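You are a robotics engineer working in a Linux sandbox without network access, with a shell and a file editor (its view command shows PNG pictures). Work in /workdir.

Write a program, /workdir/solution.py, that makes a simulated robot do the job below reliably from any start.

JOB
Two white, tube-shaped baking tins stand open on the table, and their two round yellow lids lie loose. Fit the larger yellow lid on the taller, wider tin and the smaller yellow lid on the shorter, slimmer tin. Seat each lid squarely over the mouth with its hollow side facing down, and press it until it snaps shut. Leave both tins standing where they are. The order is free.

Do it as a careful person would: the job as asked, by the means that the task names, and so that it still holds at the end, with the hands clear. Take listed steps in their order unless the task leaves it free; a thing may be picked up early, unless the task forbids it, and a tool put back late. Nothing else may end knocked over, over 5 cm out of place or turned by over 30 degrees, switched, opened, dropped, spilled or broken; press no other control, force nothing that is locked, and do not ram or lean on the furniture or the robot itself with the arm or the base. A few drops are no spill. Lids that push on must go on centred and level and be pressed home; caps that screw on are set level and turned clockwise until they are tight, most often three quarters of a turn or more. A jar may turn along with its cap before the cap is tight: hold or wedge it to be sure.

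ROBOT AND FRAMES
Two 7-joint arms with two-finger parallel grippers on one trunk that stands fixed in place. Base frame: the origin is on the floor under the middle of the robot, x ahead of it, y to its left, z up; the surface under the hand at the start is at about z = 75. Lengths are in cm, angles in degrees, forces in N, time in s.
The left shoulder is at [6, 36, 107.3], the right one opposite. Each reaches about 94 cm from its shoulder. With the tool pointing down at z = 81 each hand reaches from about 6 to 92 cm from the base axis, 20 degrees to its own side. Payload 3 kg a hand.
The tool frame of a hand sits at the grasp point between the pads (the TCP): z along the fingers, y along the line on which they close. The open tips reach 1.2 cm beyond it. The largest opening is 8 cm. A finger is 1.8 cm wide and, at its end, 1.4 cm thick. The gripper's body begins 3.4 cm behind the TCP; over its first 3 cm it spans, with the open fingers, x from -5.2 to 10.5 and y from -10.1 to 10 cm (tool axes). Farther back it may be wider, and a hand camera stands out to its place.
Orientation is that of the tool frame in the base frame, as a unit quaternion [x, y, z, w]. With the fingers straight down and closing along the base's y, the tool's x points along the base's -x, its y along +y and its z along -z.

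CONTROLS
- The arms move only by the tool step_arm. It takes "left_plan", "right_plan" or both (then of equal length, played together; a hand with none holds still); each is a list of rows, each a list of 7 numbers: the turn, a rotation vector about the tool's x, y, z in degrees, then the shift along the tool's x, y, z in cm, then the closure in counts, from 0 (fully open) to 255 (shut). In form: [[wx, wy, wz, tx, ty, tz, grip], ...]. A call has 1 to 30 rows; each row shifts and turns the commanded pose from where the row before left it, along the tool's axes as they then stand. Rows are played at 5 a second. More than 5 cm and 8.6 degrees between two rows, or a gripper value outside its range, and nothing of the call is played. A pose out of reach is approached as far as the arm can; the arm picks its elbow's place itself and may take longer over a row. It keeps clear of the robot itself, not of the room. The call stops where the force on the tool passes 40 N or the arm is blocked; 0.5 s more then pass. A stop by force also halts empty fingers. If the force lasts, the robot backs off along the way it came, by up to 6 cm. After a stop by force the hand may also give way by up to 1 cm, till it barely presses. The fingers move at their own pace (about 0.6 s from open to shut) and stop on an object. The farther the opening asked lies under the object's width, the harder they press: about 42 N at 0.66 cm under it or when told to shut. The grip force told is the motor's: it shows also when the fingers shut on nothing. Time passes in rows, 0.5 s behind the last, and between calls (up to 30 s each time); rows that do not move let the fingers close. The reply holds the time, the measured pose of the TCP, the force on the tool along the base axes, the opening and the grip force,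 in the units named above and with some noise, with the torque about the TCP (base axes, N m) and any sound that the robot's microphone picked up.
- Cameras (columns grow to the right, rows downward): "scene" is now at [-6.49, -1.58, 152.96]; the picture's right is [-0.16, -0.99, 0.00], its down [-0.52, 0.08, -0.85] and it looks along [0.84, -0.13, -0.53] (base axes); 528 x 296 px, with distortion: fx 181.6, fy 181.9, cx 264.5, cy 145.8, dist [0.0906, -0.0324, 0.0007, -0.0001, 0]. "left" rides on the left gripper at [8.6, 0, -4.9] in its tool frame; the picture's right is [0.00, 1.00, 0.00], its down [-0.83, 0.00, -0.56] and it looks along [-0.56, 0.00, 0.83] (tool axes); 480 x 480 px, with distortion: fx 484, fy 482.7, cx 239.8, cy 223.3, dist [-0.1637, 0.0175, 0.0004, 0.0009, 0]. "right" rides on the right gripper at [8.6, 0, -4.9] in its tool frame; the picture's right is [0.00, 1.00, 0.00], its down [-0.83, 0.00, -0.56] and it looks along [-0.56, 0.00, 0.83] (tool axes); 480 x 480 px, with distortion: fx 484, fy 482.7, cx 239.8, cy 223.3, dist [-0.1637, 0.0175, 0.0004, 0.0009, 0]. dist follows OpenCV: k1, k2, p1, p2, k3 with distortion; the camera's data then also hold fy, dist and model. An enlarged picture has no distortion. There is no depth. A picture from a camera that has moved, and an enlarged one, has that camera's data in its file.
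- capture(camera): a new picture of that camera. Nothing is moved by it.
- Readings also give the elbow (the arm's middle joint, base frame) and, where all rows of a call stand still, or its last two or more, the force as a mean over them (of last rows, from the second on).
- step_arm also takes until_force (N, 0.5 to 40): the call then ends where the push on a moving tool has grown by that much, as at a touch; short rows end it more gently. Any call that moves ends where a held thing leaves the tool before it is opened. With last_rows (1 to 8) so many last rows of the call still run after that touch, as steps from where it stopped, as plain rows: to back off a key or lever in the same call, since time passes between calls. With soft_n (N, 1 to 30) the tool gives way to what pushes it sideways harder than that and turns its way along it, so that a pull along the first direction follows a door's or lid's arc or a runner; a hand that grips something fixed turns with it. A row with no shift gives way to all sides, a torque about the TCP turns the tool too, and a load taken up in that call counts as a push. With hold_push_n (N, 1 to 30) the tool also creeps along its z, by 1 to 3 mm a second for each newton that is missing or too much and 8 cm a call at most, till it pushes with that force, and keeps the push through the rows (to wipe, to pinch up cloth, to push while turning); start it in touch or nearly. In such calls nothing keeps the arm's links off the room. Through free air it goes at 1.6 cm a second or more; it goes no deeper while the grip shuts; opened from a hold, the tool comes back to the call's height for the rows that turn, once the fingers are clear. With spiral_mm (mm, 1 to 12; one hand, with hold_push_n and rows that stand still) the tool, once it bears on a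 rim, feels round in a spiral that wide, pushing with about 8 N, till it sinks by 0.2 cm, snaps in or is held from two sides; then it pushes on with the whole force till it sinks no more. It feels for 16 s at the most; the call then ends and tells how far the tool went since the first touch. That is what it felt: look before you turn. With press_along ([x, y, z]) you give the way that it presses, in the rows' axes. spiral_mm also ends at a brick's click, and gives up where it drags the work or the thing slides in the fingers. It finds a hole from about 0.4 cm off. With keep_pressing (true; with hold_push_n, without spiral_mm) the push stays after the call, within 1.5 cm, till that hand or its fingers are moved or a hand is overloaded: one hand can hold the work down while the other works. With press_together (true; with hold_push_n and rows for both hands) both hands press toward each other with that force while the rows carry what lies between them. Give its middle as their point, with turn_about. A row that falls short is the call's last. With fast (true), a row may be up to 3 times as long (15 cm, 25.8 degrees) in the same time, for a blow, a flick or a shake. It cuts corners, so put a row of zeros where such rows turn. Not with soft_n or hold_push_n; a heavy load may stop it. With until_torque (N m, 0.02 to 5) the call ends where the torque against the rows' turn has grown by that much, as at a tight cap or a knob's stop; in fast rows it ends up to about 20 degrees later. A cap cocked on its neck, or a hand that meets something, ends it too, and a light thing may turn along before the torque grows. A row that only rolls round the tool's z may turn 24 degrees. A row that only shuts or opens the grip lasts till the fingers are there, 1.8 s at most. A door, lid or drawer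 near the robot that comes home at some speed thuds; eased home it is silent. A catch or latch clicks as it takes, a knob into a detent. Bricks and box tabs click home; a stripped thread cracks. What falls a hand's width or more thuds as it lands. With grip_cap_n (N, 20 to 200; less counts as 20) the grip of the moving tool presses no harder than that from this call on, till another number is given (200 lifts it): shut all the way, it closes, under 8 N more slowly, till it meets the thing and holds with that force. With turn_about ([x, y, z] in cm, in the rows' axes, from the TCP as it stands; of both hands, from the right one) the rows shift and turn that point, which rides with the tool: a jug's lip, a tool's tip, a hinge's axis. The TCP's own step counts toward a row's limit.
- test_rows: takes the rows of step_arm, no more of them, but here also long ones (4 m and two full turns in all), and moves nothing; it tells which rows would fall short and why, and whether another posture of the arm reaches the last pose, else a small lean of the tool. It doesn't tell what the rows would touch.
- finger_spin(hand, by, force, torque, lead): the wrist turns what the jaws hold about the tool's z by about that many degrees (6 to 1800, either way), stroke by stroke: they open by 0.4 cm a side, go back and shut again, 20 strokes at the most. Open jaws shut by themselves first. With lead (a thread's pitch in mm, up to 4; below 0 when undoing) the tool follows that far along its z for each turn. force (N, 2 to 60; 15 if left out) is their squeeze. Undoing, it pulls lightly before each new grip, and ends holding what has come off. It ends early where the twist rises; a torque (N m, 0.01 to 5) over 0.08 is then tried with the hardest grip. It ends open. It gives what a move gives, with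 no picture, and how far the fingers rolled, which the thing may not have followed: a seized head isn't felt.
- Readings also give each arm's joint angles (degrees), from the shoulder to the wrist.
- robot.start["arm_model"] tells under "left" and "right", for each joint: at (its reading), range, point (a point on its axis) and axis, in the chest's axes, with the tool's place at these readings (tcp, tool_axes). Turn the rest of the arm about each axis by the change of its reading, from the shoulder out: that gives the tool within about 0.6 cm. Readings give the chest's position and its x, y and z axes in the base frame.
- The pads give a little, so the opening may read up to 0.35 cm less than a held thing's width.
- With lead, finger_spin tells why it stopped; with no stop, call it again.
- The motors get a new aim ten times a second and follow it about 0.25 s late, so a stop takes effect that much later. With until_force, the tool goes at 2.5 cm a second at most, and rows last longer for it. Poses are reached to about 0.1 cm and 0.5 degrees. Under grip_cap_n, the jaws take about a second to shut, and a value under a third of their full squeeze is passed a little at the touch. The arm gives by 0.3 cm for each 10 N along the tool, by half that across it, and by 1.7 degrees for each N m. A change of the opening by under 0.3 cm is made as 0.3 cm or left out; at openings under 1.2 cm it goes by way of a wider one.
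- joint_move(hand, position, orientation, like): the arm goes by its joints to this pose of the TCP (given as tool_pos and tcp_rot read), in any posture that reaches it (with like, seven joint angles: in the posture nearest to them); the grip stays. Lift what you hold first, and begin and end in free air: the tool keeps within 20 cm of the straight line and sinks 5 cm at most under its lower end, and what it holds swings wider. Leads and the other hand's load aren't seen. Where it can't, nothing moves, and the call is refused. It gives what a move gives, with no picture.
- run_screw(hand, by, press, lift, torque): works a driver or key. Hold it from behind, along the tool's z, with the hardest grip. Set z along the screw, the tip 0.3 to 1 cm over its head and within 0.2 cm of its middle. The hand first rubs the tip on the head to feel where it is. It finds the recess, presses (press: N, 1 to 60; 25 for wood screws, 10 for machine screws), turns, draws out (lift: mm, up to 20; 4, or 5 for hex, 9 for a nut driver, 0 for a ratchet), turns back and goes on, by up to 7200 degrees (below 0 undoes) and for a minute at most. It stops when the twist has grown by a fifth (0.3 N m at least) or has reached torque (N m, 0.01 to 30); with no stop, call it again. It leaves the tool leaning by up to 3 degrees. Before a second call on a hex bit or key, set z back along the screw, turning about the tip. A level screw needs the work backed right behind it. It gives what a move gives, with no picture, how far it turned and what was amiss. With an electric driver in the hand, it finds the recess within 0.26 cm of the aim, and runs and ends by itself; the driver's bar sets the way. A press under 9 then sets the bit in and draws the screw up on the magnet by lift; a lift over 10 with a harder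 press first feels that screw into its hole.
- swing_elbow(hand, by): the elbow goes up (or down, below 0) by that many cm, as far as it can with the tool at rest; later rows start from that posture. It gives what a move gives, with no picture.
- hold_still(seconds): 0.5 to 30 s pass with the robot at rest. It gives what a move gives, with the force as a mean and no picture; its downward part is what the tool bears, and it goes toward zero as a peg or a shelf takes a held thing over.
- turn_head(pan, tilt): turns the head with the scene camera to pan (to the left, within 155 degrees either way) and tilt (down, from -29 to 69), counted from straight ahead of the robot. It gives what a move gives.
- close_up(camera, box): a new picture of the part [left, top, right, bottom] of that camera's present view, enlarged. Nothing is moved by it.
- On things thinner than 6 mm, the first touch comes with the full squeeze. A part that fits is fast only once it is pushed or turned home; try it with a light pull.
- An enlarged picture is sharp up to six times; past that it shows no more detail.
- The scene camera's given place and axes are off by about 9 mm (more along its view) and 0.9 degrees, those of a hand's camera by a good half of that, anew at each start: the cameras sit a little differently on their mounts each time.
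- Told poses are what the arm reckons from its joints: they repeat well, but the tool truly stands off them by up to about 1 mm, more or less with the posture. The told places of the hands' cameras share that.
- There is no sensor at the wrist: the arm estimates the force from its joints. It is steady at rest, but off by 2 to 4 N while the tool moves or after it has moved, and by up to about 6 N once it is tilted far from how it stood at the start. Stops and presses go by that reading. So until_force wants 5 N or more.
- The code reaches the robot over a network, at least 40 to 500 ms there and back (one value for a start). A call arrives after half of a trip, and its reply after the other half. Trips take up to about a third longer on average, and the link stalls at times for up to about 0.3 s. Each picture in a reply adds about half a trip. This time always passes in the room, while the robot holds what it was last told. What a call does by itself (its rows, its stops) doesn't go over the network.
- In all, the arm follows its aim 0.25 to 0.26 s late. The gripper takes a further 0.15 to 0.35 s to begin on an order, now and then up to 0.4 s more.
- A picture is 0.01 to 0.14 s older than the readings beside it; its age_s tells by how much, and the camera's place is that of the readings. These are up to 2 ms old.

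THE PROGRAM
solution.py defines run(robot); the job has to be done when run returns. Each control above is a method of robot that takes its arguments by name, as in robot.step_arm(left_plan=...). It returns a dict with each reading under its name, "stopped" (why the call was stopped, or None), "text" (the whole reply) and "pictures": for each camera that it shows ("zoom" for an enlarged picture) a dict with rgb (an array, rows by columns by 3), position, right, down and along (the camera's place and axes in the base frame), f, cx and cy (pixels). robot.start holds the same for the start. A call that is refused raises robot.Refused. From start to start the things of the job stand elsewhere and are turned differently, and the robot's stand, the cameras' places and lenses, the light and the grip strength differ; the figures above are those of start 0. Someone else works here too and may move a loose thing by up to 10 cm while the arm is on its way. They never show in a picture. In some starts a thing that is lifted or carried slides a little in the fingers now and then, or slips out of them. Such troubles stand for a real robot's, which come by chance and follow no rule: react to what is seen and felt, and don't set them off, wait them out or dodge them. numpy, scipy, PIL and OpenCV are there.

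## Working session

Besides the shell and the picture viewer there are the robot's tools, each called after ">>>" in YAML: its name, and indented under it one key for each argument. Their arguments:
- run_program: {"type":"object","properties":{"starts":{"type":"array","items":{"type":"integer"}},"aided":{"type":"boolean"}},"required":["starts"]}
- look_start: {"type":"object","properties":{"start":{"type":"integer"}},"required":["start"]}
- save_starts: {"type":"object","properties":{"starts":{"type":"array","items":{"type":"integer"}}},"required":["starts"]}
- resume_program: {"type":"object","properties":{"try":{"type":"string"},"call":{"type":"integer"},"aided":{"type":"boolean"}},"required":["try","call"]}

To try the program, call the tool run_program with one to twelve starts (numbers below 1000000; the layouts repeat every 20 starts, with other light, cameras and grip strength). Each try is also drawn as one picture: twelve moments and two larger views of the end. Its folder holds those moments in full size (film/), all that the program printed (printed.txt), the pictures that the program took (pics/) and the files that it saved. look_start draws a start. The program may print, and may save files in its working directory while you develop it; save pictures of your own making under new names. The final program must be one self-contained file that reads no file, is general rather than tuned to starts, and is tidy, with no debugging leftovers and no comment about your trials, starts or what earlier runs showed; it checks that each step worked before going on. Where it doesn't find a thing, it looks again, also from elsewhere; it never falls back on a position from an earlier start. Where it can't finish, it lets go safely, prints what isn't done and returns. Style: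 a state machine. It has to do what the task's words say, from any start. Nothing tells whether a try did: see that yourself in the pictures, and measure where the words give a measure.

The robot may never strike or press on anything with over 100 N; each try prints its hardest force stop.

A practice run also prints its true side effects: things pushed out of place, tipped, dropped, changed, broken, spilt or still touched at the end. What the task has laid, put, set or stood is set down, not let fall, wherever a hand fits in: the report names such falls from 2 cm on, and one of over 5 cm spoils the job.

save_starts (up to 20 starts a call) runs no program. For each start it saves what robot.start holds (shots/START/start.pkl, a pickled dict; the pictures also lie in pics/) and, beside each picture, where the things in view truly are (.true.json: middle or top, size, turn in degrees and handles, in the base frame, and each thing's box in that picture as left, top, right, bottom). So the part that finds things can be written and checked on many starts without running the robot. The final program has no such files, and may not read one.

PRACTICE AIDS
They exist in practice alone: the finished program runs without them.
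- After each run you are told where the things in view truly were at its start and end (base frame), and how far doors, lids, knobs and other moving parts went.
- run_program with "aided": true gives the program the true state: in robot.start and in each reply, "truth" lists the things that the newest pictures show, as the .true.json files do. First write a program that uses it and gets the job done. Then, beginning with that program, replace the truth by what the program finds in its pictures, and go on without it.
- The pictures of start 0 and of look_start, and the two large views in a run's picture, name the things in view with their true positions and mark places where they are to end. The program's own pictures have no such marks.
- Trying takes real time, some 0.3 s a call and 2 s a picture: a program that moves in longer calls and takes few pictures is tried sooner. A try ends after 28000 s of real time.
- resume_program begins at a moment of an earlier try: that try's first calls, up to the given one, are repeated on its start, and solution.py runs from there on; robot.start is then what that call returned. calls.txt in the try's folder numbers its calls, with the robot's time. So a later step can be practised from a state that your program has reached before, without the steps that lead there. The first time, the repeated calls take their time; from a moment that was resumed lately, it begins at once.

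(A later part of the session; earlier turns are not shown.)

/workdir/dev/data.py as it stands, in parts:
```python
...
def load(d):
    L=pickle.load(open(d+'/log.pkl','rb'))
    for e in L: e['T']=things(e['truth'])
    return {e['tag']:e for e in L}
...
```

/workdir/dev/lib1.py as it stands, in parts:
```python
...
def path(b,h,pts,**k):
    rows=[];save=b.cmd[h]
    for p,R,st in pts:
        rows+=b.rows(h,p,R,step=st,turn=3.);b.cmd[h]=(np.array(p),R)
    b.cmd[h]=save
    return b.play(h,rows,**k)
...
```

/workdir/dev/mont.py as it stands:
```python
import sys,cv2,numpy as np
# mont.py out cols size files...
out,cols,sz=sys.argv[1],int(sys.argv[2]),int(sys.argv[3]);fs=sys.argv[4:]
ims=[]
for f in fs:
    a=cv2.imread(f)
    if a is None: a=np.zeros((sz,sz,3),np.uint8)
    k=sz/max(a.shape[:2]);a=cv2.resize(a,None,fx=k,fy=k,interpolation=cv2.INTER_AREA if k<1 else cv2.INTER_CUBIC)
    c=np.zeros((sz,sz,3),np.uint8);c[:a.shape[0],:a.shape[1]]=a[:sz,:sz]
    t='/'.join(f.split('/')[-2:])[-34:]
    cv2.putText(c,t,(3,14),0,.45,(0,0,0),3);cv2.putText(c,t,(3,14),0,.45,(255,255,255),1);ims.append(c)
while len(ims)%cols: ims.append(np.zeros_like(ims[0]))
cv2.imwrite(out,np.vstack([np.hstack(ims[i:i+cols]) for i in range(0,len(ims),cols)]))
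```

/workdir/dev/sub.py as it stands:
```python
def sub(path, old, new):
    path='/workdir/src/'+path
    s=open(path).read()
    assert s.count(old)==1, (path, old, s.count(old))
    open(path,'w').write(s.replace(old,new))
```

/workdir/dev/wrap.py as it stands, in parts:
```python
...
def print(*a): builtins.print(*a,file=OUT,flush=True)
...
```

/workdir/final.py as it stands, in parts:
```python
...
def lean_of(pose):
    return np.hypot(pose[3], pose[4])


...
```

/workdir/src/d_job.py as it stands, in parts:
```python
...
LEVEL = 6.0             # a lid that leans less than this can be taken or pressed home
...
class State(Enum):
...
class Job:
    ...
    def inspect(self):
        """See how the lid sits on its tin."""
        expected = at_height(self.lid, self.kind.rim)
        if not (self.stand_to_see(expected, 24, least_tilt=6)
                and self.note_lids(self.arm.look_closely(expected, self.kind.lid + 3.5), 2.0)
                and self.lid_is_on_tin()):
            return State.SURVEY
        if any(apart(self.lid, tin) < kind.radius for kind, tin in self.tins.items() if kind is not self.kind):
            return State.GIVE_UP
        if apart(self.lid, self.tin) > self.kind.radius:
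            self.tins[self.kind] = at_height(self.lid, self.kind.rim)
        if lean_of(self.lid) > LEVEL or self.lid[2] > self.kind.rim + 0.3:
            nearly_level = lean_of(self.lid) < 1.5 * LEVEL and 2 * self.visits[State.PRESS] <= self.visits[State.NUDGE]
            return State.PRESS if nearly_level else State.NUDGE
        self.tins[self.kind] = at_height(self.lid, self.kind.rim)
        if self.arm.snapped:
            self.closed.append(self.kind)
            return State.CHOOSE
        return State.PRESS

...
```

```bash
cd /workdir && cat src/b_vision.py; cat dev/build.sh dev/show.sh dev/brief.sh
```

```text
# ---------------------------------------------------------------- seeing

class View:
    """A picture with its camera. The mount is the camera's shift and turn off its told place."""

    def __init__(self, picture, mount=(0.0,) * 6):
        self.rgb = picture["rgb"].astype(np.float32)
        self.told = np.array(picture["position"]), np.array([picture[k] for k in ("right", "down", "along")])
        self.lens = np.array([[picture["f"], 0, picture["cx"]],
                              [0, picture.get("fy", picture["f"]), picture["cy"]], [0, 0, 1.0]])
        self.distortion = np.array(picture.get("dist", np.zeros(5)), float)
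        self.position, self.axes = self.placed(np.array(mount))

    def placed(self, mount):
        position, axes = self.told
        return position + mount[:3] @ axes, Rotation.from_rotvec(mount[3:6], degrees=True).as_matrix().T @ axes

    def ideal(self, points):
        """Places in the picture of a lens of unit length without distortion."""
        local = (points - self.position) @ self.axes.T
        return local[..., :2] / np.maximum(local[..., 2:], 1e-3)

    def project(self, points):
        x, y = np.moveaxis(self.ideal(points), -1, 0)
        k1, k2, p1, p2, k3 = self.distortion
        r2 = np.minimum(x * x + y * y, 2.0)
        gain = 1 + r2 * (k1 + r2 * (k2 + r2 * k3))
        bent = np.stack([x * gain + 2 * p1 * x * y + p2 * (r2 + 2 * x * x),
                         y * gain + p1 * (r2 + 2 * y * y) + 2 * p2 * x * y], -1)
        return bent * np.diag(self.lens)[:2] + self.lens[:2, 2]

    def rays(self, pixels):
        """The lines of sight through pixels, in the camera's axes."""
        ideal = cv2.undistortPointsIter(np.array(pixels, float).reshape(-1, 1, 2), self.lens, self.distortion,
                                        None, None, (cv2.TERM_CRITERIA_COUNT, 20, 0))[:, 0]
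        return np.column_stack([ideal, np.ones(len(ideal))])

    def shows(self, pixels, margin=3):
        size = np.array(self.rgb.shape[1::-1])
        return ((pixels >= margin) & (pixels <= size - 1 - margin)).all(-1)

    def depth(self, point):
        return max((point - self.position) @ self.axes[2], 1.0)

    def scale(self, point):
        """Pixels per cm at a point."""
        return self.lens[0, 0] / self.depth(point)

    def yellowness(self):
        """From 0 for all that is no more yellow than the table's wood to 1 for a lid."""
        red, green, blue = np.moveaxis(cv2.GaussianBlur(self.rgb, (0, 0), 0.7), -1, 0)
        chroma = (green - blue) / (green + blue + 30)
        wood = chroma[(red > green) & (green > blue) & (chroma < 0.36)]
        return np.clip((chroma - np.float32(np.median(wood) if wood.size else 0.2) - 0.02) / 0.2, 0, 1)


def on_plane(position, axes, rays, z):
    directions = rays @ axes
    return position + directions * ((z - position[2]) / np.minimum(directions[:, 2], -1e-3))[:, None]


def sample(channel, pixels):
    grid = pixels.reshape(len(pixels), -1, 2).astype(np.float32)
    values = cv2.remap(channel, grid, None, cv2.INTER_LINEAR, borderMode=cv2.BORDER_REPLICATE)
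    return values.reshape(pixels.shape[:-1] + channel.shape[2:])


def trace_edges(channel, contour, reach, outermost=False):
    """Where a channel falls most steeply, going outward across a closed contour of pixels.

    Gives the pixels of those edges, the contour's normals and the steepness.
    """
    tangents = np.roll(contour, -1, 0) - np.roll(contour, 1, 0)
    tangents /= np.linalg.norm(tangents, axis=1)[:, None] + 1e-9
    normals = tangents[:, ::-1] * [1, -1]
    normals *= np.sign(((contour - contour.mean(0)) * normals).sum())
    reach = max(reach, 2.5)
    steps = np.arange(-np.ceil(reach) - 2, np.ceil(reach) + 2.1, 0.5)
    lines = contour[:, None] + steps[:, None] * normals[:, None]
    profiles = np.mean([sample(channel, lines + k * tangents[:, None]) for k in range(-2, 3)], axis=0)
    if outermost:
        profiles = np.maximum.accumulate(profiles[:, ::-1], axis=1)[:, ::-1]
    fall = -gaussian_filter1d(profiles, 1.7, order=1, axis=1)
    best = (fall * np.exp(-0.2 * (steps / reach) ** 2) * (np.abs(steps) <= reach)).argmax(1).clip(1, len(steps) - 2)
    before, peak, after = (fall[np.arange(len(best)), best + k] for k in (-1, 0, 1))
    offset = steps[best] + 0.5 * np.clip(0.5 * (before - after) / np.minimum(before - 2 * peak + after, -1e-9), -1, 1)
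    return contour + offset[:, None] * normals, normals, peak


def mouth_scores(view, centre, radius, span, step, clear=None):
    """For level places about a centre: how much a dark disc of this radius stands out there (1 at best)."""
    border = int((radius + 1) / step)
    xs, ys = (np.arange(-int(s / step) - border, int(s / step) + border + 1) * step for s in span)
    places = centre + np.stack(np.broadcast_arrays(xs[:, None], ys[None, :], 0.0), -1)
    pixels = view.project(places)
    light = cv2.GaussianBlur(sample(np.log(view.rgb.mean(2) + 15), pixels), (0, 0), 0.8)
    seen = view.shows(pixels) if clear is None else view.shows(pixels) & (sample(clear, pixels) > 0.5)

    def shifted(image, offset):
        i, j = border + np.rint(offset[:2] / step).astype(int)
        return image[i:i + len(xs) - 2 * border, j:j + len(ys) - 2 * border]

    total, count = 0.0, 0
    for direction in circle(0, 1, 32):
        outer, inner = direction * (radius + 0.1 + step), direction * (radius - 0.15 - 2 * step)
        both = shifted(seen, outer) & shifted(seen, inner)
        total = total + both * np.clip(2 * (shifted(light, outer) - shifted(light, inner)), -1, 1)
        count = count + both
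    return shifted(places, np.zeros(2)), total / np.maximum(count, 32 if clear is None else 12)


def label_score(view, kind, centre):
    """How much a tin standing here would have a white side under a darker mouth (1 at best)."""
    facing = yaw_of(view.position - centre)
    side = np.array([[at_height(centre + kind.radius * heading(facing + turn), z)
                      for z in np.linspace(TABLE + 1.5, kind.rim - 3, 8)] for turn in range(-45, 46, 9)])
    pixels = view.project(side)
    colours = sample(view.rgb, pixels)[view.shows(pixels)]
    if len(colours) < 10:
        return 0.0
    inside = sample(view.rgb, view.project(circle(centre, 0.6 * kind.mouth, 16))[None])[0]
    white = (np.ptp(colours, axis=1) < 0.3 * colours.max(1)) & (colours.mean(1) > 1.8 * np.median(inside.mean(1)))
    return white.mean()


def find_tins(view, kind, centre, span):
    """The places of open tins of a kind within a span (x, y) about a centre, each with a score."""
    places, scores = mouth_scores(view, at_height(centre, kind.rim), kind.mouth, span, 0.25)
    scores = cv2.GaussianBlur(scores, (0, 0), 1.0)
    peaks = (scores == cv2.dilate(scores, np.ones((17, 17)))) & (scores > 0.45)
    return [(score * min(1.0, 0.3 + label_score(view, kind, place)), place)
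            for score, place in zip(scores[peaks], places[peaks])]


Mouth = namedtuple("Mouth", "centre view rays")


def fit_mouth(view, kind, guess, span, scales=(1.0,), clear=None):
    """The inner edge of a tin's rim near a guess, or None. Only pixels that are marked clear are used."""
    trials = [(mouth_scores(view, guess, kind.mouth * s, (span, span), 0.1, clear), s) for s in scales]
    (places, scores), scale = max(trials, key=lambda trial: trial[0][1].max())
    if scores.max() < 0.45:
        return None
    shape = np.r_[places.reshape(-1, 3)[scores.argmax(), :2], kind.mouth * scale]
    darkness = -np.log(view.rgb[:, :, 2] + 15)
    for reach in (0.3, 0.15, 0.1):
        centre = at_height(shape, guess[2])
        contour = view.project(circle(centre, shape[2], 90))
        edges, _, steepness = trace_edges(darkness, contour, reach * view.scale(centre))
        seen = view.shows(contour)
        if clear is not None:
            seen &= sample(clear, contour[None])[0] > 0.5
        if seen.sum() < 20:
            return None
        rays = view.rays(edges[seen & (steepness >= 0.3 * np.median(steepness[seen]))])
        points = on_plane(view.position, view.axes, rays, guess[2])[:, :2]
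        shape, errors = solve(lambda s: np.linalg.norm(points - s[:2], axis=1) - s[2],
                              np.r_[shape[:2], kind.mouth * scale], [1, 1, 0.1 if len(scales) > 1 else 0.02], reach / 4)
    good = np.abs(errors) < 0.07
    return Mouth(at_height(shape, guess[2]), view, rays[good]) if good.sum() > 0.6 * seen.sum() else None


def calibrate(mouths, kind):
    """A hand camera's mount and a tin's place from several views of its mouth, with the worst view's misfit."""
    def errors(x):
        return [np.linalg.norm(on_plane(*m.view.placed(x[:6]), m.rays, x[8])[:, :2] - x[6:8], axis=1) - kind.mouth
                for m in mouths]

    x = prior = np.r_[np.zeros(6), mouths[0].centre[:2], kind.rim]
    for tolerance in (0.3, 0.025):
        x, _ = solve(lambda x: np.concatenate(errors(x)), prior, [0.3, 0.3, 0.55, 0.33, 0.33, 0.33, 5, 5, 0.04],
                     tolerance, x)
    return x[:6], at_height(x[6:8], kind.rim), max(np.median(np.abs(e)) for e in errors(x))


def lid_points(kind):
    """Points on a lid's bead and rounded shoulder, about its middle."""
    shoulder = [(kind.skirt - 0.2 + 0.2 * np.cos(a), LID_HEIGHT - 0.2 + 0.2 * np.sin(a)) for a in (0, 0.5, 1.0, 1.5)]
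    return np.vstack([circle((z - LID_HEIGHT / 2) * UP, r, 96) for r, z in [(kind.skirt + 0.075, 0.07)] + shoulder])


def outline(view, points, pose, count=90):
    """Evenly spaced points of a lid that form its outline in a view, in the lid's own frame."""
    ideal = view.ideal(posed(points, pose))
    hull = cv2.convexHull(ideal.astype(np.float32), returnPoints=False)[:, 0]
    hull = np.r_[hull, hull[0]]
    way = np.r_[0, np.cumsum(np.linalg.norm(np.diff(ideal[hull], axis=0), axis=1))]
    marks = np.linspace(0, way[-1], count, endpoint=False)
    return np.column_stack([np.interp(marks, way, coordinate) for coordinate in points[hull].T])


Lid = namedtuple("Lid", "kind pose support")


def fit_lid(view, yellow, kind, prior, spread, start=None, reaches=(0.4, 0.2, 0.1)):
    """A lid's pose from the edges of its outline; the support is the share of the outline that they bear out."""
    points = lid_points(kind)
    pose = prior if start is None else start
    for reach in reaches:
        model = outline(view, points, pose)
        contour, scale = view.project(posed(model, pose)), view.scale(pose[:3])
        edges, normals, steepness = trace_edges(yellow, contour, reach * scale, outermost=True)
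        seen = view.shows(contour)
        use = seen & (steepness > 0.03)
        if use.sum() < 12:
            return Lid(kind, pose, 0.0)
        model, edges, normals = model[use], edges[use], normals[use]
        pose, errors = solve(lambda p: ((view.project(posed(model, p)) - edges) * normals).sum(1) / scale,
                             prior, spread, max(reach / 3, 0.4 / scale), pose)
    return Lid(kind, pose, (np.abs(errors) < max(0.07, 1.0 / scale)).sum() / max(seen.sum(), 30))


def yellow_patches(view, yellow):
    """The border pixels of each patch that is as yellow as a lid, the largest first."""
    mask = cv2.morphologyEx((yellow > 0.55).astype(np.uint8), cv2.MORPH_CLOSE, np.ones((3, 3)))
    borders = [c[:, 0] for c in cv2.findContours(mask, cv2.RETR_EXTERNAL, cv2.CHAIN_APPROX_NONE)[0]]
    borders.sort(key=lambda border: -cv2.contourArea(cv2.convexHull(border)))
    return [border for border in borders[:6] if cv2.contourArea(cv2.convexHull(border)) > 80]


def fit_patch(view, yellow, kind, border, prior, spread):
    """A lid's pose from how far a yellow patch extends each way, refined on the edges."""
    ways = circle(0, 1, 24)[:, :2]
    extents = view.rays(border)[:, :2] @ ways.T
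    whole = view.shows(border[extents.argmax(0)], 2)
    points, depth, pose = lid_points(kind), view.depth(prior[:3]), prior
    for tolerance in (0.4, 0.12):
        pose, _ = solve(lambda p: ((view.ideal(posed(points, p)) @ ways.T).max(0) - extents.max(0))[whole] * depth,
                        prior, spread, tolerance, pose)
    return fit_lid(view, yellow, kind, prior, spread, pose)


def resting_poses(view, pixel, kind, tins):
    """How a lid at a pixel may rest: on the table or on a tin that it covers, level or leaning, or on its edge.

    Each pose comes with the spread of its lean and with how much it is doubted.
    """
    def seen_at(z):
        return on_plane(view.position, view.axes, view.rays([pixel]), z)[0]

    centres = [(seen_at(TABLE + LID_HEIGHT / 2), 0.0)]
    for other, tin in tins.items():
        off = apart(seen_at(other.rim), tin)
        if other.radius <= kind.radius and off < 13:
            centres.append((seen_at(other.rim), 0.02 * max(off - 3, 0)))
    return ([(np.r_[centre, 0, 0], 0.5, doubt) for centre, doubt in centres]
            + [(np.r_[centre, 0, 0], 12.0, doubt + 0.12) for centre, doubt in centres]
            + [(np.r_[seen_at(TABLE + kind.lid), 90 * heading(yaw)[:2]], 12.0, 0.2) for yaw in range(0, 180, 45)])


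def halves(border):
    """The two parts of a patch that has a waist, as where two lids touch; else the whole patch."""
    steps = np.abs(np.subtract.outer(np.arange(len(border)), np.arange(len(border))))
    way_round = np.minimum(steps, len(border) - steps)
    waist = (np.linalg.norm(border[:, None] - border, axis=2) + 3) / (way_round + 1)
    first, last = sorted(np.unravel_index(waist.argmin(), waist.shape))
    return [border[first:last], np.vstack([border[last:], border[:first]])] if waist.min() < 0.45 else [border]


def find_lids(view, tins, slack):
    """The lids in a view, the surest first. The slack is how far off their height may seem."""
    def best_lid(border):
        middle, half_width = cv2.minEnclosingCircle(border.astype(np.float32))
        guesses = [(kind, *guess) for kind in (LARGE, SMALL) for guess in resting_poses(view, middle, kind, tins)]
        best = Lid(None, None, 0.3)
        for kind, prior, lean, doubt in sorted(guesses, key=lambda guess: guess[-1]):
            if 0.6 < half_width / view.scale(prior[:3]) / kind.skirt < 1.5 and best.support < 1 - doubt:
                lid = fit_patch(view, yellow, kind, border, prior, [3, 3, slack / 3, lean, lean])
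                plausible = abs(lid.pose[2] - prior[2]) < slack and view.shows(view.project(lid.pose[:3]))
                if plausible and lid.support - doubt > best.support:
                    best = lid._replace(support=lid.support - doubt)
        return best

    yellow, found = view.yellowness(), []
    for patch in yellow_patches(view, yellow):
        whole, parts = best_lid(patch), halves(patch)
        lids = [best_lid(part) for part in parts] if whole.support < 0.8 and len(parts) > 1 else [whole]
        found += lids if max(lid.support for lid in lids) > whole.support else [whole]
    return sorted((lid for lid in found if lid.kind is not None), key=lambda lid: -lid.support)


class Ground:
    """Where a view shows the table bare, in cells of 1 cm. What some known posts hide counts as bare."""
    FIRST, COUNT = np.array([20, -80]), np.array([91, 161])

    def __init__(self, view, posts):
        hidden = np.zeros(view.rgb.shape[:2], np.float32)
        for post in posts:
            rings = np.vstack([circle(at_height(post.centre, z), post.radius + 1, 16) for z in (TABLE, post.top)])
            cv2.fillConvexPoly(hidden, cv2.convexHull(view.project(rings).astype(np.int32)), 1)
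        pixels = view.project(np.dstack([*(np.indices(self.COUNT).T + self.FIRST).T, np.full(self.COUNT, TABLE)]))
        red, green, blue = np.moveaxis(sample(cv2.GaussianBlur(view.rgb, (0, 0), 1), pixels), -1, 0)
        warm = (red > green - 5) & (red - blue > 0.08 * red)
        wood = (warm | (red > 250)) & (red > 0.6 * np.median(red[warm] if warm.any() else red))
        bare = (wood | (sample(hidden, pixels) > 0.5)) & view.shows(pixels)
        bare = cv2.morphologyEx(bare.astype(np.uint8), cv2.MORPH_CLOSE, np.ones((3, 3)))
        self.distances = cv2.distanceTransform(bare, cv2.DIST_L2, 5)
        self.things = (bare == 0) & np.logical_or.accumulate(self.distances > 2, axis=0)

    def cells(self, points):
        return tuple(np.clip(np.rint(points[..., :2] - self.FIRST).astype(int), 0, self.COUNT - 1).T)

    def room(self, place):
        """The distance to the nearest thing or edge of the table."""
        return self.distances[self.cells(place)]

    def clutter(self, points):
        """The share of points that are low over some thing."""
        return np.mean(self.things[self.cells(points)] & (points[:, 2] < TABLE + 12))


cd /workdir; cat src/a_base.py src/b_vision.py src/c_arm.py src/d_job.py > final.py
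if [ "$1" = final ]; then cp final.py solution.py; else cat final.py dev/wrap.py $1 > solution.py; fi
python3 -m py_compile solution.py; python3 -m pyflakes final.py 2>/dev/null; wc -l final.py
for d in /workdir/runs/$1_*; do echo "== $(basename $d)"; sed -e 's/the force on the tool changed by as much as was asked; the.*/force/' -e 's/stopped in row//' -e 's/; the commanded.*//' -e 's/the held thing left the tool/LOST/' $d/out.txt | cut -c1-${2:-130}; done
# only the unusual lines of a run
for d in /workdir/runs/$1_*; do echo "== $(basename $d)"; sed -e 's/stopped in row//' -e 's/; the comm.*//' -e 's/the held thing left the tool/LOST/' -e 's/ held \[[^]]*\] \[[^]]*\]//' $d/out.txt | grep -v -E "SURVEY>PLAN|MEASURE_TIN>PLAN|GRASP>CARRY|SEAT>RELEASE|RELEASE>INSPECT|INSPECT>CHOOSE|FINISH|PRESS>INSPECT snap|CARRY>SEAT|RECOVER>SURVEY|CARRY>None|NUDGE>INSPECT$|is pressed home${3:+|$3}" | cut -c1-${2:-130}; done
```

```bash
cd /workdir && sed -e 's/the force on the tool changed by as much as was asked; the.*/force/' runs/054_start206/out.txt | cut -c1-170 | head -60; cat dev/wrap.py
```

```text
0/2 Tr SURVEY>PLAN tin [89.75  6.25] lid [66.84 21.57 76.2 ] 0
5/9 Tl MEASURE_TIN>PLAN tin [86.69  5.63]
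16/10 Tl MEASURE_LID>GRASP lid [64.9  20.97 76.05] 0
18/15 Tl GRASP>CARRY lid [66.03 20.32 75.95] 0 held [-1.56 -0.08  1.79] [-0.3  0.1] w7.8 g19.9 y-22 t0 touch
38/16 Tl CARRY>SEAT tin [86.62  5.63] held [-1.69 -0.13  2.04] [-0.2  1.7] w7.8 g19.6 y-21 t14
41/16 Tl SEAT>RELEASE
43/17 Tl RELEASE>INSPECT
46/19 Tl INSPECT>NUDGE lid [86.35  5.85 88.01] 18
49/19 Tl NUDGE>INSPECT
54/21 Tl INSPECT>NUDGE lid [86.79  5.56 88.01] 9
57/21 Tl NUDGE>INSPECT
62/23 Tl INSPECT>NUDGE lid [86.78  5.52 88.  ] 9
65/23 Tl NUDGE>INSPECT
70/25 Tl INSPECT>NUDGE lid [86.81  5.54 88.01] 9
73/25 Tl NUDGE>INSPECT
78/27 Tl INSPECT>NUDGE lid [86.79  5.54 87.99] 9
81/27 Tl NUDGE>INSPECT
86/29 Tl INSPECT>PRESS lid [86.88  5.62 87.88] 7
89/29 Tl PRESS>INSPECT snap touch
94/31 Tl INSPECT>CHOOSE lid [86.99  5.55 86.99] 0
97/33 tr SURVEY>PLAN tin [ 69.5  -21.25] lid [65.24 -6.86 76.24] 0
101/40 tr MEASURE_TIN>PLAN tin [ 66.57 -21.23]
112/41 tr MEASURE_LID>GRASP lid [62.93 -7.09 76.02] 0
114/42 tr GRASP>CARRY lid [62.94 -7.06 75.91] 0 held [0.08 0.05 0.65] [-0.2 -0.1] w6.72 g40.0 y27 t0 touch
126/43 tr CARRY>SEAT tin [ 66.56 -21.22] held [ 0.03 -0.04  0.69] [ 0.3 -0.2] w6.72 g40.5 y14 t7
129/43 tr SEAT>RELEASE
131/44 tr RELEASE>INSPECT
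134/46 tr INSPECT>PRESS lid [ 66.57 -21.25  84.58] 0
137/46 tr PRESS>INSPECT snap touch
142/48 tr INSPECT>CHOOSE lid [ 66.58 -21.23  84.51] 0
145/48 tr FINISH>DONE
The large lid is pressed home.
The small lid is pressed home.
time 230.5


# ======== dev wrapper
import builtins,pickle,traceback
OUT=open('out.txt','w')
def print(*a): builtins.print(*a,file=OUT,flush=True)
np.set_printoptions(precision=2,suppress=True,linewidth=170)
def _things(T):
    out={}
    if not T: return out
    if isinstance(T,dict):
        L=[]
        for v in T.values():
            if isinstance(v,list): L+=v
            elif isinstance(v,dict): L+=v.get('things',[])
        T=L
    for t in T:
        if 'size' not in t: continue
        if t['name']=='cocoa tin': out['T']=t
        if 'powder tin' in t['name']: out['t']=t
        if t['name']=='lid' and max(t['size'])>8.3: out['L']=t
        if t['name']=='lid' and 6.6<max(t['size'])<7.1: out['l']=t
    return out
class Spy:
    def __init__(s,robot):
        s.r=robot;s.start=robot.start;s.Refused=robot.Refused;s.log=[];s.state='';s.n=0;s.T={};s.notes=[];s.last=robot.start
    def __getattr__(s,name):
        def call(**k):
            assert s.n<480,'too many calls'
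            r=getattr(s.r,name)(**k);s.n+=1
            if 'left_tool_pos' in r: s.last=r
            if name=='test_rows': s.notes+=[] if 'every row' in r['text'] else ['x']
            if name in('capture','close_up'):
                s.T.update(_things(r.get('truth')))
                s.log.append(dict(tag=f'{len(s.log):02d}{s.state}',cam=k['camera'],pic=list(r['pictures'].values())[-1] if name=='close_up' else r['pictures'][k['camera']],truth=r.get('truth'),state={a:b for a,b in s.last.items() if a not in('pictures','truth','text')}))
            for l in r['text'].split('\n'):
                if l.startswith('heard'): s.notes.append(l[7:30])
            if r.get('stopped'): s.notes.append('touch' if 'asked' in r['stopped'] else r['stopped'][17:70])
            return r
        return call
def _wrap(st):
    f=getattr(Job,st.name.lower(),None)
    if f is None: return
    def g(self):
        sp=self.robot;sp.state=st.name;n0=sp.n;nxt=None
        try:
            nxt=f(self);return nxt
        finally:
            k=self.kind;a=self.arm;tk,lk=('T','L') if k is LARGE else ('t','l');x=''
            if st.name in('SURVEY','SEARCH','MEASURE_TIN','CARRY') and k in self.tins:
                x+=f' tin {self.tin[:2]}'+(f' e{self.tin[:2]-sp.T[tk]["centre"][:2]}' if tk in sp.T else '')
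            if st.name in('SURVEY','SEARCH','MEASURE_LID','GRASP','INSPECT','STAND_UP') and self.lid is not None:
                x+=f' lid {self.lid[:3]} {lean_of(self.lid):.0f}'+(f' e{self.lid[:3]-sp.T[lk]["centre"]} {sp.T[lk]["tilt"]}' if lk in sp.T and st.name!='SURVEY' else '')
            if st.name in('GRASP','CARRY','PINCH') and self.held is not None:
                x+=f' held {self.held[0]} {np.degrees(self.held[1][:2]).round(1)} w{a.width} g{a.squeeze} y{a.aim.yaw:.0f} t{a.aim.tilt:.0f}'
                if st.name=='CARRY' and lk in sp.T: x+=f' e{a.rotation.T@(a.place+a.rotation@self.held[0]-sp.T[lk]["centre"])} {sp.T[lk]["tilt"]}'
            if st.name=='DRAG': x+=f' from {self.lid[:2]} to {a.aim.place[:2]} y{a.aim.yaw:.0f} t{a.aim.tilt:.0f}'
            if st.name not in('CHOOSE','PLAN'): print(f'{n0}/{len(sp.log)} {tk}{a.side[0]} {st.name}>{nxt and nxt.name}{x}',*sp.notes)
            sp.notes.clear()
    setattr(Job,st.name.lower(),g)
for _s in State: _wrap(_s)
def run(robot):
    sp=Spy(robot)
    try: Job(sp).run()
    except Exception: print(traceback.format_exc())
    print('time',sp.last['time'])
    pickle.dump(sp.log,open('log.pkl','wb'))
    for e in sp.log: cv2.imwrite(e['tag']+'.png',e['pic']['rgb'][:,:,::-1])
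```

>>> run_program:
  starts: [210,211,212,213,214,215,216,217,218,219]

```text
start 210: the program ran to its end; ended at 195 s after 138 calls; force stops 0; side effects: none; picture: runs/055_start210/film.png
truly, at the start (base frame, cm): cocoa tin middle [67.8, 10.8, 81.3], turned -122.0 degrees; empty baking powder tin middle [79.1, -11.5, 80.0], turned 28.0 degrees; lid middle [70.0, 26.0, 75.9], turned -90.0 degrees; lid middle [68.0, -2.0, 75.9], turned -90.0 degrees; lid middle [92.0, 37.0, 85.3], turned -80.0 degrees
truly, at the end (base frame, cm): cocoa tin middle [67.9, 10.8, 81.3], turned -122.0 degrees; empty baking powder tin middle [79.2, -11.5, 80.0], turned 30.0 degrees
truly, parts that move: kitchen scale tare button slides from 0 (shut) to 2 (open) mm: -0 at the start, -0 to -0 on the way, -0 at the end

start 211: the program ran to its end; ended at 137 s after 106 calls; force stops 0; side effects: none; picture: runs/055_start211/film.png
truly, at the start (base frame, cm): cocoa tin middle [61.4, 12.6, 81.3], turned -161.0 degrees; empty baking powder tin middle [59.5, -15.7, 80.0], turned -162.0 degrees; lid middle [65.0, 26.0, 75.9], turned -90.0 degrees; lid middle [87.0, 37.0, 85.3], turned -80.0 degrees; choc spread jar middle [87.0, 37.0, 80.5], turned -80.0 degrees; lid middle [63.0, -2.0, 75.9], turned -90.0 degrees; teaspoon middle [85.0, 25.0, 75.7], turned -15.0 degrees; kitchen scale tare button middle [90.8, 49.9, 76.9], slid to -0.0 (shut 0.0, open 0.2)
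truly, at the end (base frame, cm): cocoa tin middle [61.5, 12.4, 81.3], turned -160.0 degrees; empty baking powder tin middle [59.6, -15.7, 80.0], turned -161.0 degrees
truly, parts that move: kitchen scale tare button slides from 0 (shut) to 2 (open) mm: -0 at the start, -0 to -0 on the way, -0 at the end

start 212: the program ran to its end; ended at 155 s after 106 calls; force stops 0; side effects: none; picture: runs/055_start212/film.png
truly, at the start (base frame, cm): cocoa tin middle [75.7, 9.0, 81.3], turned 169.0 degrees; empty baking powder tin middle [55.4, -25.2, 80.0], turned 113.0 degrees; lid middle [65.0, 26.0, 75.9], turned -90.0 degrees; lid middle [63.0, -2.0, 75.9], turned -90.0 degrees; lid middle [87.0, 37.0, 85.3], turned -80.0 degrees; choc spread jar middle [87.0, 37.0, 80.5], turned -80.0 degrees
truly, at the end (base frame, cm): cocoa tin middle [75.8, 9.0, 81.3], turned 169.0 degrees; empty baking powder tin middle [55.4, -25.2, 80.0], turned 114.0 degrees; lid middle [55.4, -25.2, 84.5], turned -110.0 degrees

start 213: the program ran to its end; ended at 216 s after 128 calls; force stops 0; side effects: none; picture: runs/055_start213/film.png
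truly, at the start (base frame, cm): cocoa tin middle [69.2, 31.1, 81.3], turned -6.0 degrees; empty baking powder tin middle [67.2, -40.8, 80.0], turned -98.0 degrees; lid middle [65.0, 21.0, 75.9], turned -90.0 degrees; lid middle [63.0, -7.0, 75.9], turned -90.0 degrees; lid middle [87.0, 32.0, 85.3], turned -80.0 degrees; choc spread jar middle [87.0, 32.0, 80.5], turned -80.0 degrees; teaspoon middle [85.0, 20.0, 75.7], turned -15.0 degrees
truly, at the end (base frame, cm): cocoa tin middle [69.3, 31.0, 81.3], turned -6.0 degrees; empty baking powder tin middle [67.2, -40.8, 80.0], turned -98.0 degrees; lid middle [67.2, -40.8, 84.5], turned -131.0 degrees; lid middle [69.3, 31.0, 87.0], turned -139.0 degrees
truly, parts that move: kitchen scale tare button slides from 0 (shut) to 2 (open) mm: -0 at the start, -0 to -0 on the way, -0 at the end; dial turns from 0 (shut) to 355 (open) degrees: 0 at the start, 0 to 0 on the way, 0 at the end

start 214: the program ran to its end; ended at 161 s after 106 calls; force stops 0; side effects: none; picture: runs/055_start214/film.png
truly, at the start (base frame, cm): cocoa tin middle [76.1, 9.0, 81.3], turned -34.0 degrees; empty baking powder tin middle [77.0, -1.2, 80.0], turned 177.0 degrees; lid middle [65.0, 21.0, 75.9], turned -90.0 degrees; lid middle [63.0, -7.0, 75.9], turned -90.0 degrees; lid middle [87.0, 32.0, 85.3], turned -80.0 degrees; choc spread jar middle [87.0, 32.0, 80.5], turned -80.0 degrees
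truly, at the end (base frame, cm): cocoa tin middle [76.2, 9.0, 81.3], turned -35.0 degrees; empty baking powder tin middle [77.0, -1.2, 80.0], turned 176.0 degrees

start 215: the program ran to its end; ended at 166 s after 106 calls; force stops 0; side effects: none; picture: runs/055_start215/film.png
truly, at the start (base frame, cm): cocoa tin middle [56.2, 4.9, 81.3], turned 57.0 degrees; empty baking powder tin middle [52.9, -22.6, 80.0], turned 83.0 degrees; lid middle [60.0, 21.0, 75.9], turned -90.0 degrees; lid middle [82.0, 32.0, 85.3], turned -80.0 degrees; lid middle [58.0, -7.0, 75.9], turned -90.0 degrees; teaspoon middle [80.0, 20.0, 75.7], turned -15.0 degrees; choc spread jar middle [82.0, 32.0, 80.5], turned -80.0 degrees
truly, at the end (base frame, cm): cocoa tin middle [56.2, 4.8, 81.3], turned 58.0 degrees; empty baking powder tin middle [52.9, -22.6, 80.0], turned 83.0 degrees; lid middle [52.9, -22.6, 84.5], turned -143.0 degrees

start 216: the program ran to its end; ended at 182 s after 106 calls; force stops 0; side effects: none; picture: runs/055_start216/film.png
truly, at the start (base frame, cm): cocoa tin middle [78.8, 8.8, 81.3], turned -32.0 degrees; empty baking powder tin middle [73.7, -30.7, 80.0], turned 39.0 degrees; lid middle [70.0, 21.0, 75.9], turned -90.0 degrees; lid middle [68.0, -7.0, 75.9], turned -90.0 degrees; lid middle [92.0, 32.0, 85.3], turned -80.0 degrees; choc spread jar middle [92.0, 32.0, 80.5], turned -80.0 degrees
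truly, at the end (base frame, cm): cocoa tin middle [78.9, 8.7, 81.3], turned -32.0 degrees; empty baking powder tin middle [73.7, -30.7, 80.0], turned 40.0 degrees; lid middle [73.7, -30.7, 84.5], turned -110.0 degrees

start 217: the program ran to its end; ended at 248 s after 164 calls; force stops 0; side effects: none; picture: runs/055_start217/film.png
truly, at the start (base frame, cm): cocoa tin middle [55.8, 7.6, 81.3], turned -99.0 degrees; empty baking powder tin middle [71.3, -20.2, 80.0], turned 146.0 degrees; lid middle [65.0, 26.0, 75.9], turned -90.0 degrees; lid middle [63.0, -2.0, 75.9], turned -90.0 degrees
truly, at the end (base frame, cm): cocoa tin middle [55.9, 7.5, 81.3], turned -97.0 degrees; empty baking powder tin middle [71.3, -20.2, 80.0], turned 146.0 degrees
truly, parts that move: kitchen scale tare button slides from 0 (shut) to 2 (open) mm: -0 at the start, -0 to -0 on the way, -0 at the end

start 218: the program ran to its end; ended at 148 s after 106 calls; force stops 0; side effects: none; picture: runs/055_start218/film.png
truly, at the start (base frame, cm): cocoa tin middle [55.4, 9.9, 81.3], turned 131.0 degrees; empty baking powder tin middle [68.9, -24.0, 80.0], turned -101.0 degrees; lid middle [60.0, 26.0, 75.9], turned -90.0 degrees; lid middle [82.0, 37.0, 85.3], turned -80.0 degrees; choc spread jar middle [82.0, 37.0, 80.5], turned -80.0 degrees; teaspoon middle [80.0, 25.0, 75.7], turned -15.0 degrees; lid middle [58.0, -2.0, 75.9], turned -90.0 degrees; kitchen scale tare button middle [85.8, 49.9, 76.9], slid to -0.0 (shut 0.0, open 0.2); mug middle [98.9, 11.3, 79.8], turned -20.0 degrees; salt drum lid middle [106.4, 25.5, 92.8], turned -65.0 degrees
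truly, at the end (base frame, cm): cocoa tin middle [55.5, 10.0, 81.3], turned 129.0 degrees; empty baking powder tin middle [68.9, -24.0, 80.0], turned -101.0 degrees; lid middle [68.9, -24.0, 84.5], turned -153.0 degrees; lid middle [82.0, 37.0, 85.3], turned -80.0 degrees
truly, parts that move: kitchen scale tare button slides from 0 (shut) to 2 (open) mm: -0 at the start, -0 to -0 on the way, -0 at the end

start 219: the program ran to its end; ended at 289 s after 188 calls; force stops 0; side effects: none; picture: runs/055_start219/film.png
truly, at the start (base frame, cm): cocoa tin middle [84.4, -5.8, 81.3], turned -156.0 degrees; empty baking powder tin middle [67.1, -31.8, 80.0], turned -167.0 degrees; lid middle [82.0, 27.0, 85.3], turned -80.0 degrees; lid middle [60.0, 16.0, 75.9], turned -90.0 degrees; choc spread jar middle [82.0, 27.0, 80.5], turned -80.0 degrees; teaspoon middle [80.0, 15.0, 75.7], turned -15.0 degrees; lid middle [58.0, -12.0, 75.9], turned -90.0 degrees; kitchen scale tare button middle [85.8, 39.9, 76.9], slid to -0.0 (shut 0.0, open 0.2); mug middle [98.9, 1.3, 79.8], turned -20.0 degrees
truly, at the end (base frame, cm): cocoa tin middle [84.4, -5.8, 81.3], turned -156.0 degrees; empty baking powder tin middle [67.1, -31.8, 80.0], turned -167.0 degrees; lid middle [67.1, -31.8, 84.5], turned -67.0 degrees
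truly, parts that move: kitchen scale tare button slides from 0 (shut) to 2 (open) mm: -0 at the start, -0 to -0 on the way, -0 at the end
```

```bash
cd /workdir && bash dev/brief.sh 055 130 "MEASURE_LID>GRASP|INSPECT>PRESS|^time"; for d in runs/055_*; do echo $d $(grep -c "is pressed home" $d/out.txt) $(grep -c "snap" $d/out.txt) $(grep "INSPECT>CHOOSE" $d/out.txt | sed 's/.*lid//'); done
```

```text
== 055_start210
CARRY:  11 (left hand): LOST
37/14 Tl RECOVER>PUT_DOWN
38/14 Tl PUT_DOWN>RELEASE
41/15 Tl RELEASE>SURVEY
== 055_start211
== 055_start212
== 055_start213
CARRY:  8 (right hand): LOST
== 055_start214
== 055_start215
== 055_start216
== 055_start217
CARRY:  13 (left hand): LOST
37/14 Tl RECOVER>PUT_DOWN
38/14 Tl PUT_DOWN>RELEASE touch
41/15 Tl RELEASE>SURVEY
CARRY:  9 (left hand): LOST
== 055_start218
== 055_start219
CARRY:  4 (right hand): LOST
CARRY:  4 (right hand): LOST
CARRY:  12 (right hand): LOST
runs/055_start210 2 2 [67.81 10.73 87.05] 0 [ 79.23 -11.5 84.45] 0
runs/055_start211 2 2 [61.45 12.49 87.09] 0 [ 59.53 -15.66 84.47] 0
runs/055_start212 2 2 [75.73 8.96 87.06] 0 [ 55.46 -25.2 84.5 ] 0
runs/055_start213 2 2 [69.2 30.99 87.1 ] 0 [ 67.2 -40.78 84.47] 0
runs/055_start214 2 2 [76.19 9.04 87.09] 0 [77.04 -1.17 84.47] 0
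runs/055_start215 2 2 [56.19 4.75 87.07] 0 [ 52.93 -22.61 84.43] 0
runs/055_start216 2 2 [78.85 8.69 87.07] 0 [ 73.76 -30.81 84.47] 0
runs/055_start217 2 2 [55.82 7.48 87.09] 0 [ 71.28 -20.21 84.48] 0
runs/055_start218 2 2 [55.44 9.94 87. ] 0 [ 68.89 -23.98 84.48] 0
runs/055_start219 2 2 [84.33 -5.81 87.08] 0 [ 67.07 -31.82 84.4 ] 0
```

```bash
cd /workdir && for s in 210 217; do echo == $s; cut -c1-170 runs/055_start$s/out.txt | head -22; done; sed -n 34,46p runs/055_start210/calls.txt | cut -c1-220; ls runs/055_start210 | head -50
```

```text
== 210
0/2 Tr SURVEY>PLAN tin [65.75 11.25] lid [68.32 26.79 75.17] 0
5/9 Tl MEASURE_TIN>PLAN tin [67.78 10.76]
16/10 Tl MEASURE_LID>GRASP lid [69.85 25.96 76.08] 0
18/14 Tl GRASP>CARRY lid [70.57 25.96 75.98] 0 held [-1.35  0.03  1.77] [-0.2  0. ] w7.83 g18.9 y-1 t0 touch
36/14 Tl CARRY>None tin [67.78 10.76] held [-1.35  0.03  1.77] [-0.2  0. ] w7.45 g32.4 y-22 t7  (left hand): the held thing left the tool; the comma
CARRY: stopped in row 11 (left hand): the held thing left the tool; the commanded pose is now the measured one
37/14 Tl RECOVER>PUT_DOWN
38/14 Tl PUT_DOWN>RELEASE
41/15 Tl RELEASE>SURVEY
44/17 Tr SURVEY>PLAN tin [67.78 10.76] lid [79.42 24.69 75.74] 0
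48/18 Tl MEASURE_LID>GRASP lid [79.45 24.45 76.06] 0
50/23 Tl GRASP>CARRY lid [80.68 24.16 75.94] 0 held [-1.57 -0.01  1.81] [-0.3  0. ] w7.79 g20.4 y-16 t0 touch
70/24 Tl CARRY>SEAT tin [67.74 10.79] held [-1.6   0.01  1.89] [0.6 0.3] w7.79 g20.6 y-22 t7
73/24 Tl SEAT>RELEASE
75/25 Tl RELEASE>INSPECT
78/27 Tl INSPECT>PRESS lid [67.81 10.75 87.19] 0
81/27 Tl PRESS>INSPECT snap touch
86/29 Tl INSPECT>CHOOSE lid [67.81 10.73 87.05] 0
89/31 tr SURVEY>PLAN tin [ 77.   -10.75] lid [66.95 -1.57 74.9 ] 0
93/38 tr MEASURE_TIN>PLAN tin [ 79.13 -11.54]
104/39 tr MEASURE_LID>GRASP lid [67.94 -2.1  76.03] 0
106/40 tr GRASP>CARRY lid [68.   -2.08 75.95] 0 held [0.01 0.02 0.51] [-0.2  0.2] w6.76 g34.1 y49 t0 touch
== 217
0/2 Tr SURVEY>PLAN tin [54.25  8.  ] lid [63.51 26.19 75.64] 0
5/9 Tl MEASURE_TIN>PLAN tin [55.79  7.63]
16/10 Tl MEASURE_LID>GRASP lid [64.84 26.01 76.12] 0
18/14 Tl GRASP>CARRY lid [66.12 25.87 75.9 ] 0 held [-1.55  0.01  1.79] [ 0.1 -0. ] w7.75 g19.5 y-2 t0 touch
36/14 Tl CARRY>None tin [55.79  7.63] held [-1.55  0.01  1.79] [ 0.1 -0. ] w7.5 g39.2 y-30 t7  (left hand): the held thing left the tool; the comma
CARRY: stopped in row 13 (left hand): the held thing left the tool; the commanded pose is now the measured one
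37/14 Tl RECOVER>PUT_DOWN
38/14 Tl PUT_DOWN>RELEASE touch
41/15 Tl RELEASE>SURVEY
44/17 Tr SURVEY>PLAN tin [55.79  7.63] lid [66.71 25.61 75.72] 0
48/18 Tl MEASURE_LID>GRASP lid [66.6  25.79 76.1 ] 0
50/22 Tl GRASP>CARRY lid [67.5  25.6  75.91] 0 held [-1.52  0.03  1.8 ] [-0.2  0. ] w7.77 g19.8 y-2 t0 touch
68/22 Tl CARRY>None tin [55.79  7.63] held [-1.52  0.03  1.8 ] [-0.2  0. ] w7.47 g0.0 y-10 t2 thud (left hand): the held thing left the tool; the comman
CARRY: stopped in row 9 (left hand): the held thing left the tool; the commanded pose is now the measured one
69/22 Tl RECOVER>SURVEY
72/24 Tr SURVEY>PLAN tin [55.79  7.63] lid [67.66 24.55 75.8 ] 0
76/25 Tl MEASURE_LID>GRASP lid [67.66 24.73 76.09] 0
78/29 Tl GRASP>CARRY lid [68.47 24.61 75.91] 0 held [-1.44  0.08  1.8 ] [ 0.1 -0. ] w7.81 g20.6 y-3 t0 touch
96/30 Tl CARRY>SEAT tin [55.78  7.65] held [-1.56  0.04  1.85] [0.4 0.5] w7.81 g19.8 y-30 t7
99/30 Tl SEAT>RELEASE
101/31 Tl RELEASE>INSPECT
104/33 Tl INSPECT>PRESS lid [55.76  7.49 87.23] 0
34 42.4 s step_arm
35 43.8 s step_arm
36 44.7 s step_arm
37 47.9 s step_arm
38 48.9 s step_arm
39 50.4 s step_arm
40 57.0 s step_arm
41 59.5 s step_arm
42 60.9 s step_arm
43 62.1 s step_arm
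44 62.1 s capture
45 65.5 s step_arm
46 66.6 s turn_head
00SURVEY.png
01SURVEY.png
02MEASURE_TIN.png
03MEASURE_TIN.png
04MEASURE_TIN.png
05MEASURE_TIN.png
06MEASURE_TIN.png
07MEASURE_TIN.png
08MEASURE_TIN.png
09MEASURE_LID.png
10GRASP.png
11GRASP.png
12GRASP.png
13GRASP.png
14RELEASE.png
15SURVEY.png
16SURVEY.png
17MEASURE_LID.png
18GRASP.png
19GRASP.png
20GRASP.png
21GRASP.png
22GRASP.png
23CARRY.png
24RELEASE.png
25INSPECT.png
26INSPECT.png
27INSPECT.png
28INSPECT.png
29SURVEY.png
30SURVEY.png
31MEASURE_TIN.png
32MEASURE_TIN.png
33MEASURE_TIN.png
34MEASURE_TIN.png
35MEASURE_TIN.png
36MEASURE_TIN.png
37MEASURE_TIN.png
38MEASURE_LID.png
39GRASP.png
40CARRY.png
41RELEASE.png
42INSPECT.png
43INSPECT.png
44INSPECT.png
45INSPECT.png
calls.txt
film
film.png
log.pkl
```

```bash
cd /workdir && python3 - <<'E'
import pickle
for s in (210,217):
    L=pickle.load(open(f'runs/055_start{s}/log.pkl','rb'))
    for e in L[13:16]:
        st=e['state'];print(s,e['tag'],st['time'],st['left_tool_pos'],st['left_width'],st['left_grip_force'])
E
ls runs/055_start210/film; python3 dev/mont.py /tmp/m.png 4 400 runs/055_start210/13GRASP.png runs/055_start210/14RELEASE.png runs/055_start210/16SURVEY.png runs/055_start210/17MEASURE_LID.png runs/055_start217/13GRASP.png runs/055_start217/14RELEASE.png runs/055_start217/16SURVEY.png runs/055_start217/17MEASURE_LID.png
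```

```text
210 13GRASP 41.3 [69.25, 25.99, 77.92] 8.02 0.1
210 14RELEASE 62.1 [69.13, 25.96, 80.47] 8.02 0.1
210 15SURVEY 66.6 [47.95, 51.99, 109.77] 8.02 0.0
217 13GRASP 45.5 [64.68, 25.93, 77.9] 7.96 0.1
217 14RELEASE 68.4 [64.51, 25.91, 80.7] 8.0 0.1
217 15SURVEY 73.2 [47.97, 51.99, 110.08] 8.0 0.2
00_0s.png
01_12s.png
02_33s.png
03_45s.png
04_62s.png
05_78s.png
06_95s.png
07_113s.png
08_126s.png
09_142s.png
10_169s.png
11_195s.png
```

View /tmp/m.png

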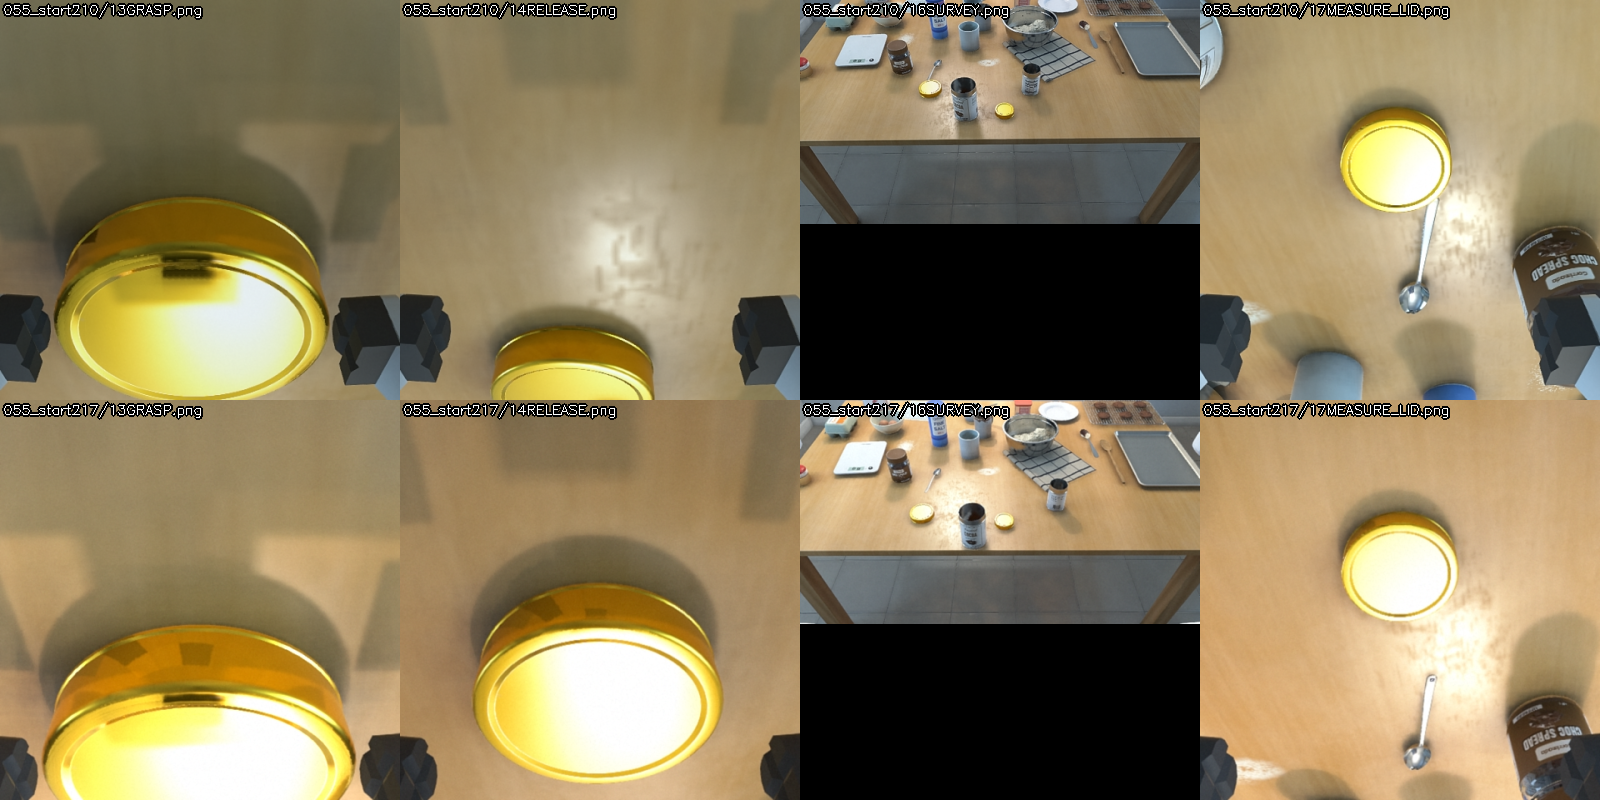

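```bash
cd /workdir && grep -H "INSPECT>NUDGE" runs/05[0-5]_*/out.txt | sed 's/runs\///; s/\/out.txt//' | cut -c1-110 | head -50; echo; grep -H "INSPECT>PRESS" runs/0[3-5]?_*/out.txt | awk '{ if ($0 ~ /\] [4-9]( |$)/) print }' | sed 's/runs\///; s/\/out.txt//' | cut -c1-120 | head -30
```

```text
054_start206:46/19 Tl INSPECT>NUDGE lid [86.35  5.85 88.01] 18
054_start206:54/21 Tl INSPECT>NUDGE lid [86.79  5.56 88.01] 9
054_start206:62/23 Tl INSPECT>NUDGE lid [86.78  5.52 88.  ] 9
054_start206:70/25 Tl INSPECT>NUDGE lid [86.81  5.54 88.01] 9
054_start206:78/27 Tl INSPECT>NUDGE lid [86.79  5.54 87.99] 9
054_start209:76/27 Tl INSPECT>NUDGE lid [82.77  1.74 87.98] 11

036_start107:135/40 tr INSPECT>PRESS lid [ 64.99 -35.75  85.24] 9 e[-0.01 -0.05 -0.06] 7
045_start115:153/45 tr INSPECT>PRESS lid [ 53.06 -22.58  84.66] 0 e[ 0.06  0.02 -0.14] 4
054_start206:86/29 Tl INSPECT>PRESS lid [86.88  5.62 87.88] 7
```

```bash
cd /workdir && cat dev/sub.py; python3 - <<'E'
import sys;sys.path.insert(0,'dev')
from sub import sub
sub('d_job.py',"nearly_level = lean_of(self.lid) < 1.5 * LEVEL and 2 * self.visits[State.PRESS] <= self.visits[State.NUDGE]","nearly_level = lean_of(self.lid) < 2 * LEVEL and 2 * self.visits[State.PRESS] <= self.visits[State.NUDGE]")
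E
bash dev/build.sh
```

```text
def sub(path, old, new):
    path='/workdir/src/'+path
    s=open(path).read()
    assert s.count(old)==1, (path, old, s.count(old))
    open(path,'w').write(s.replace(old,new))
1304 final.py
```

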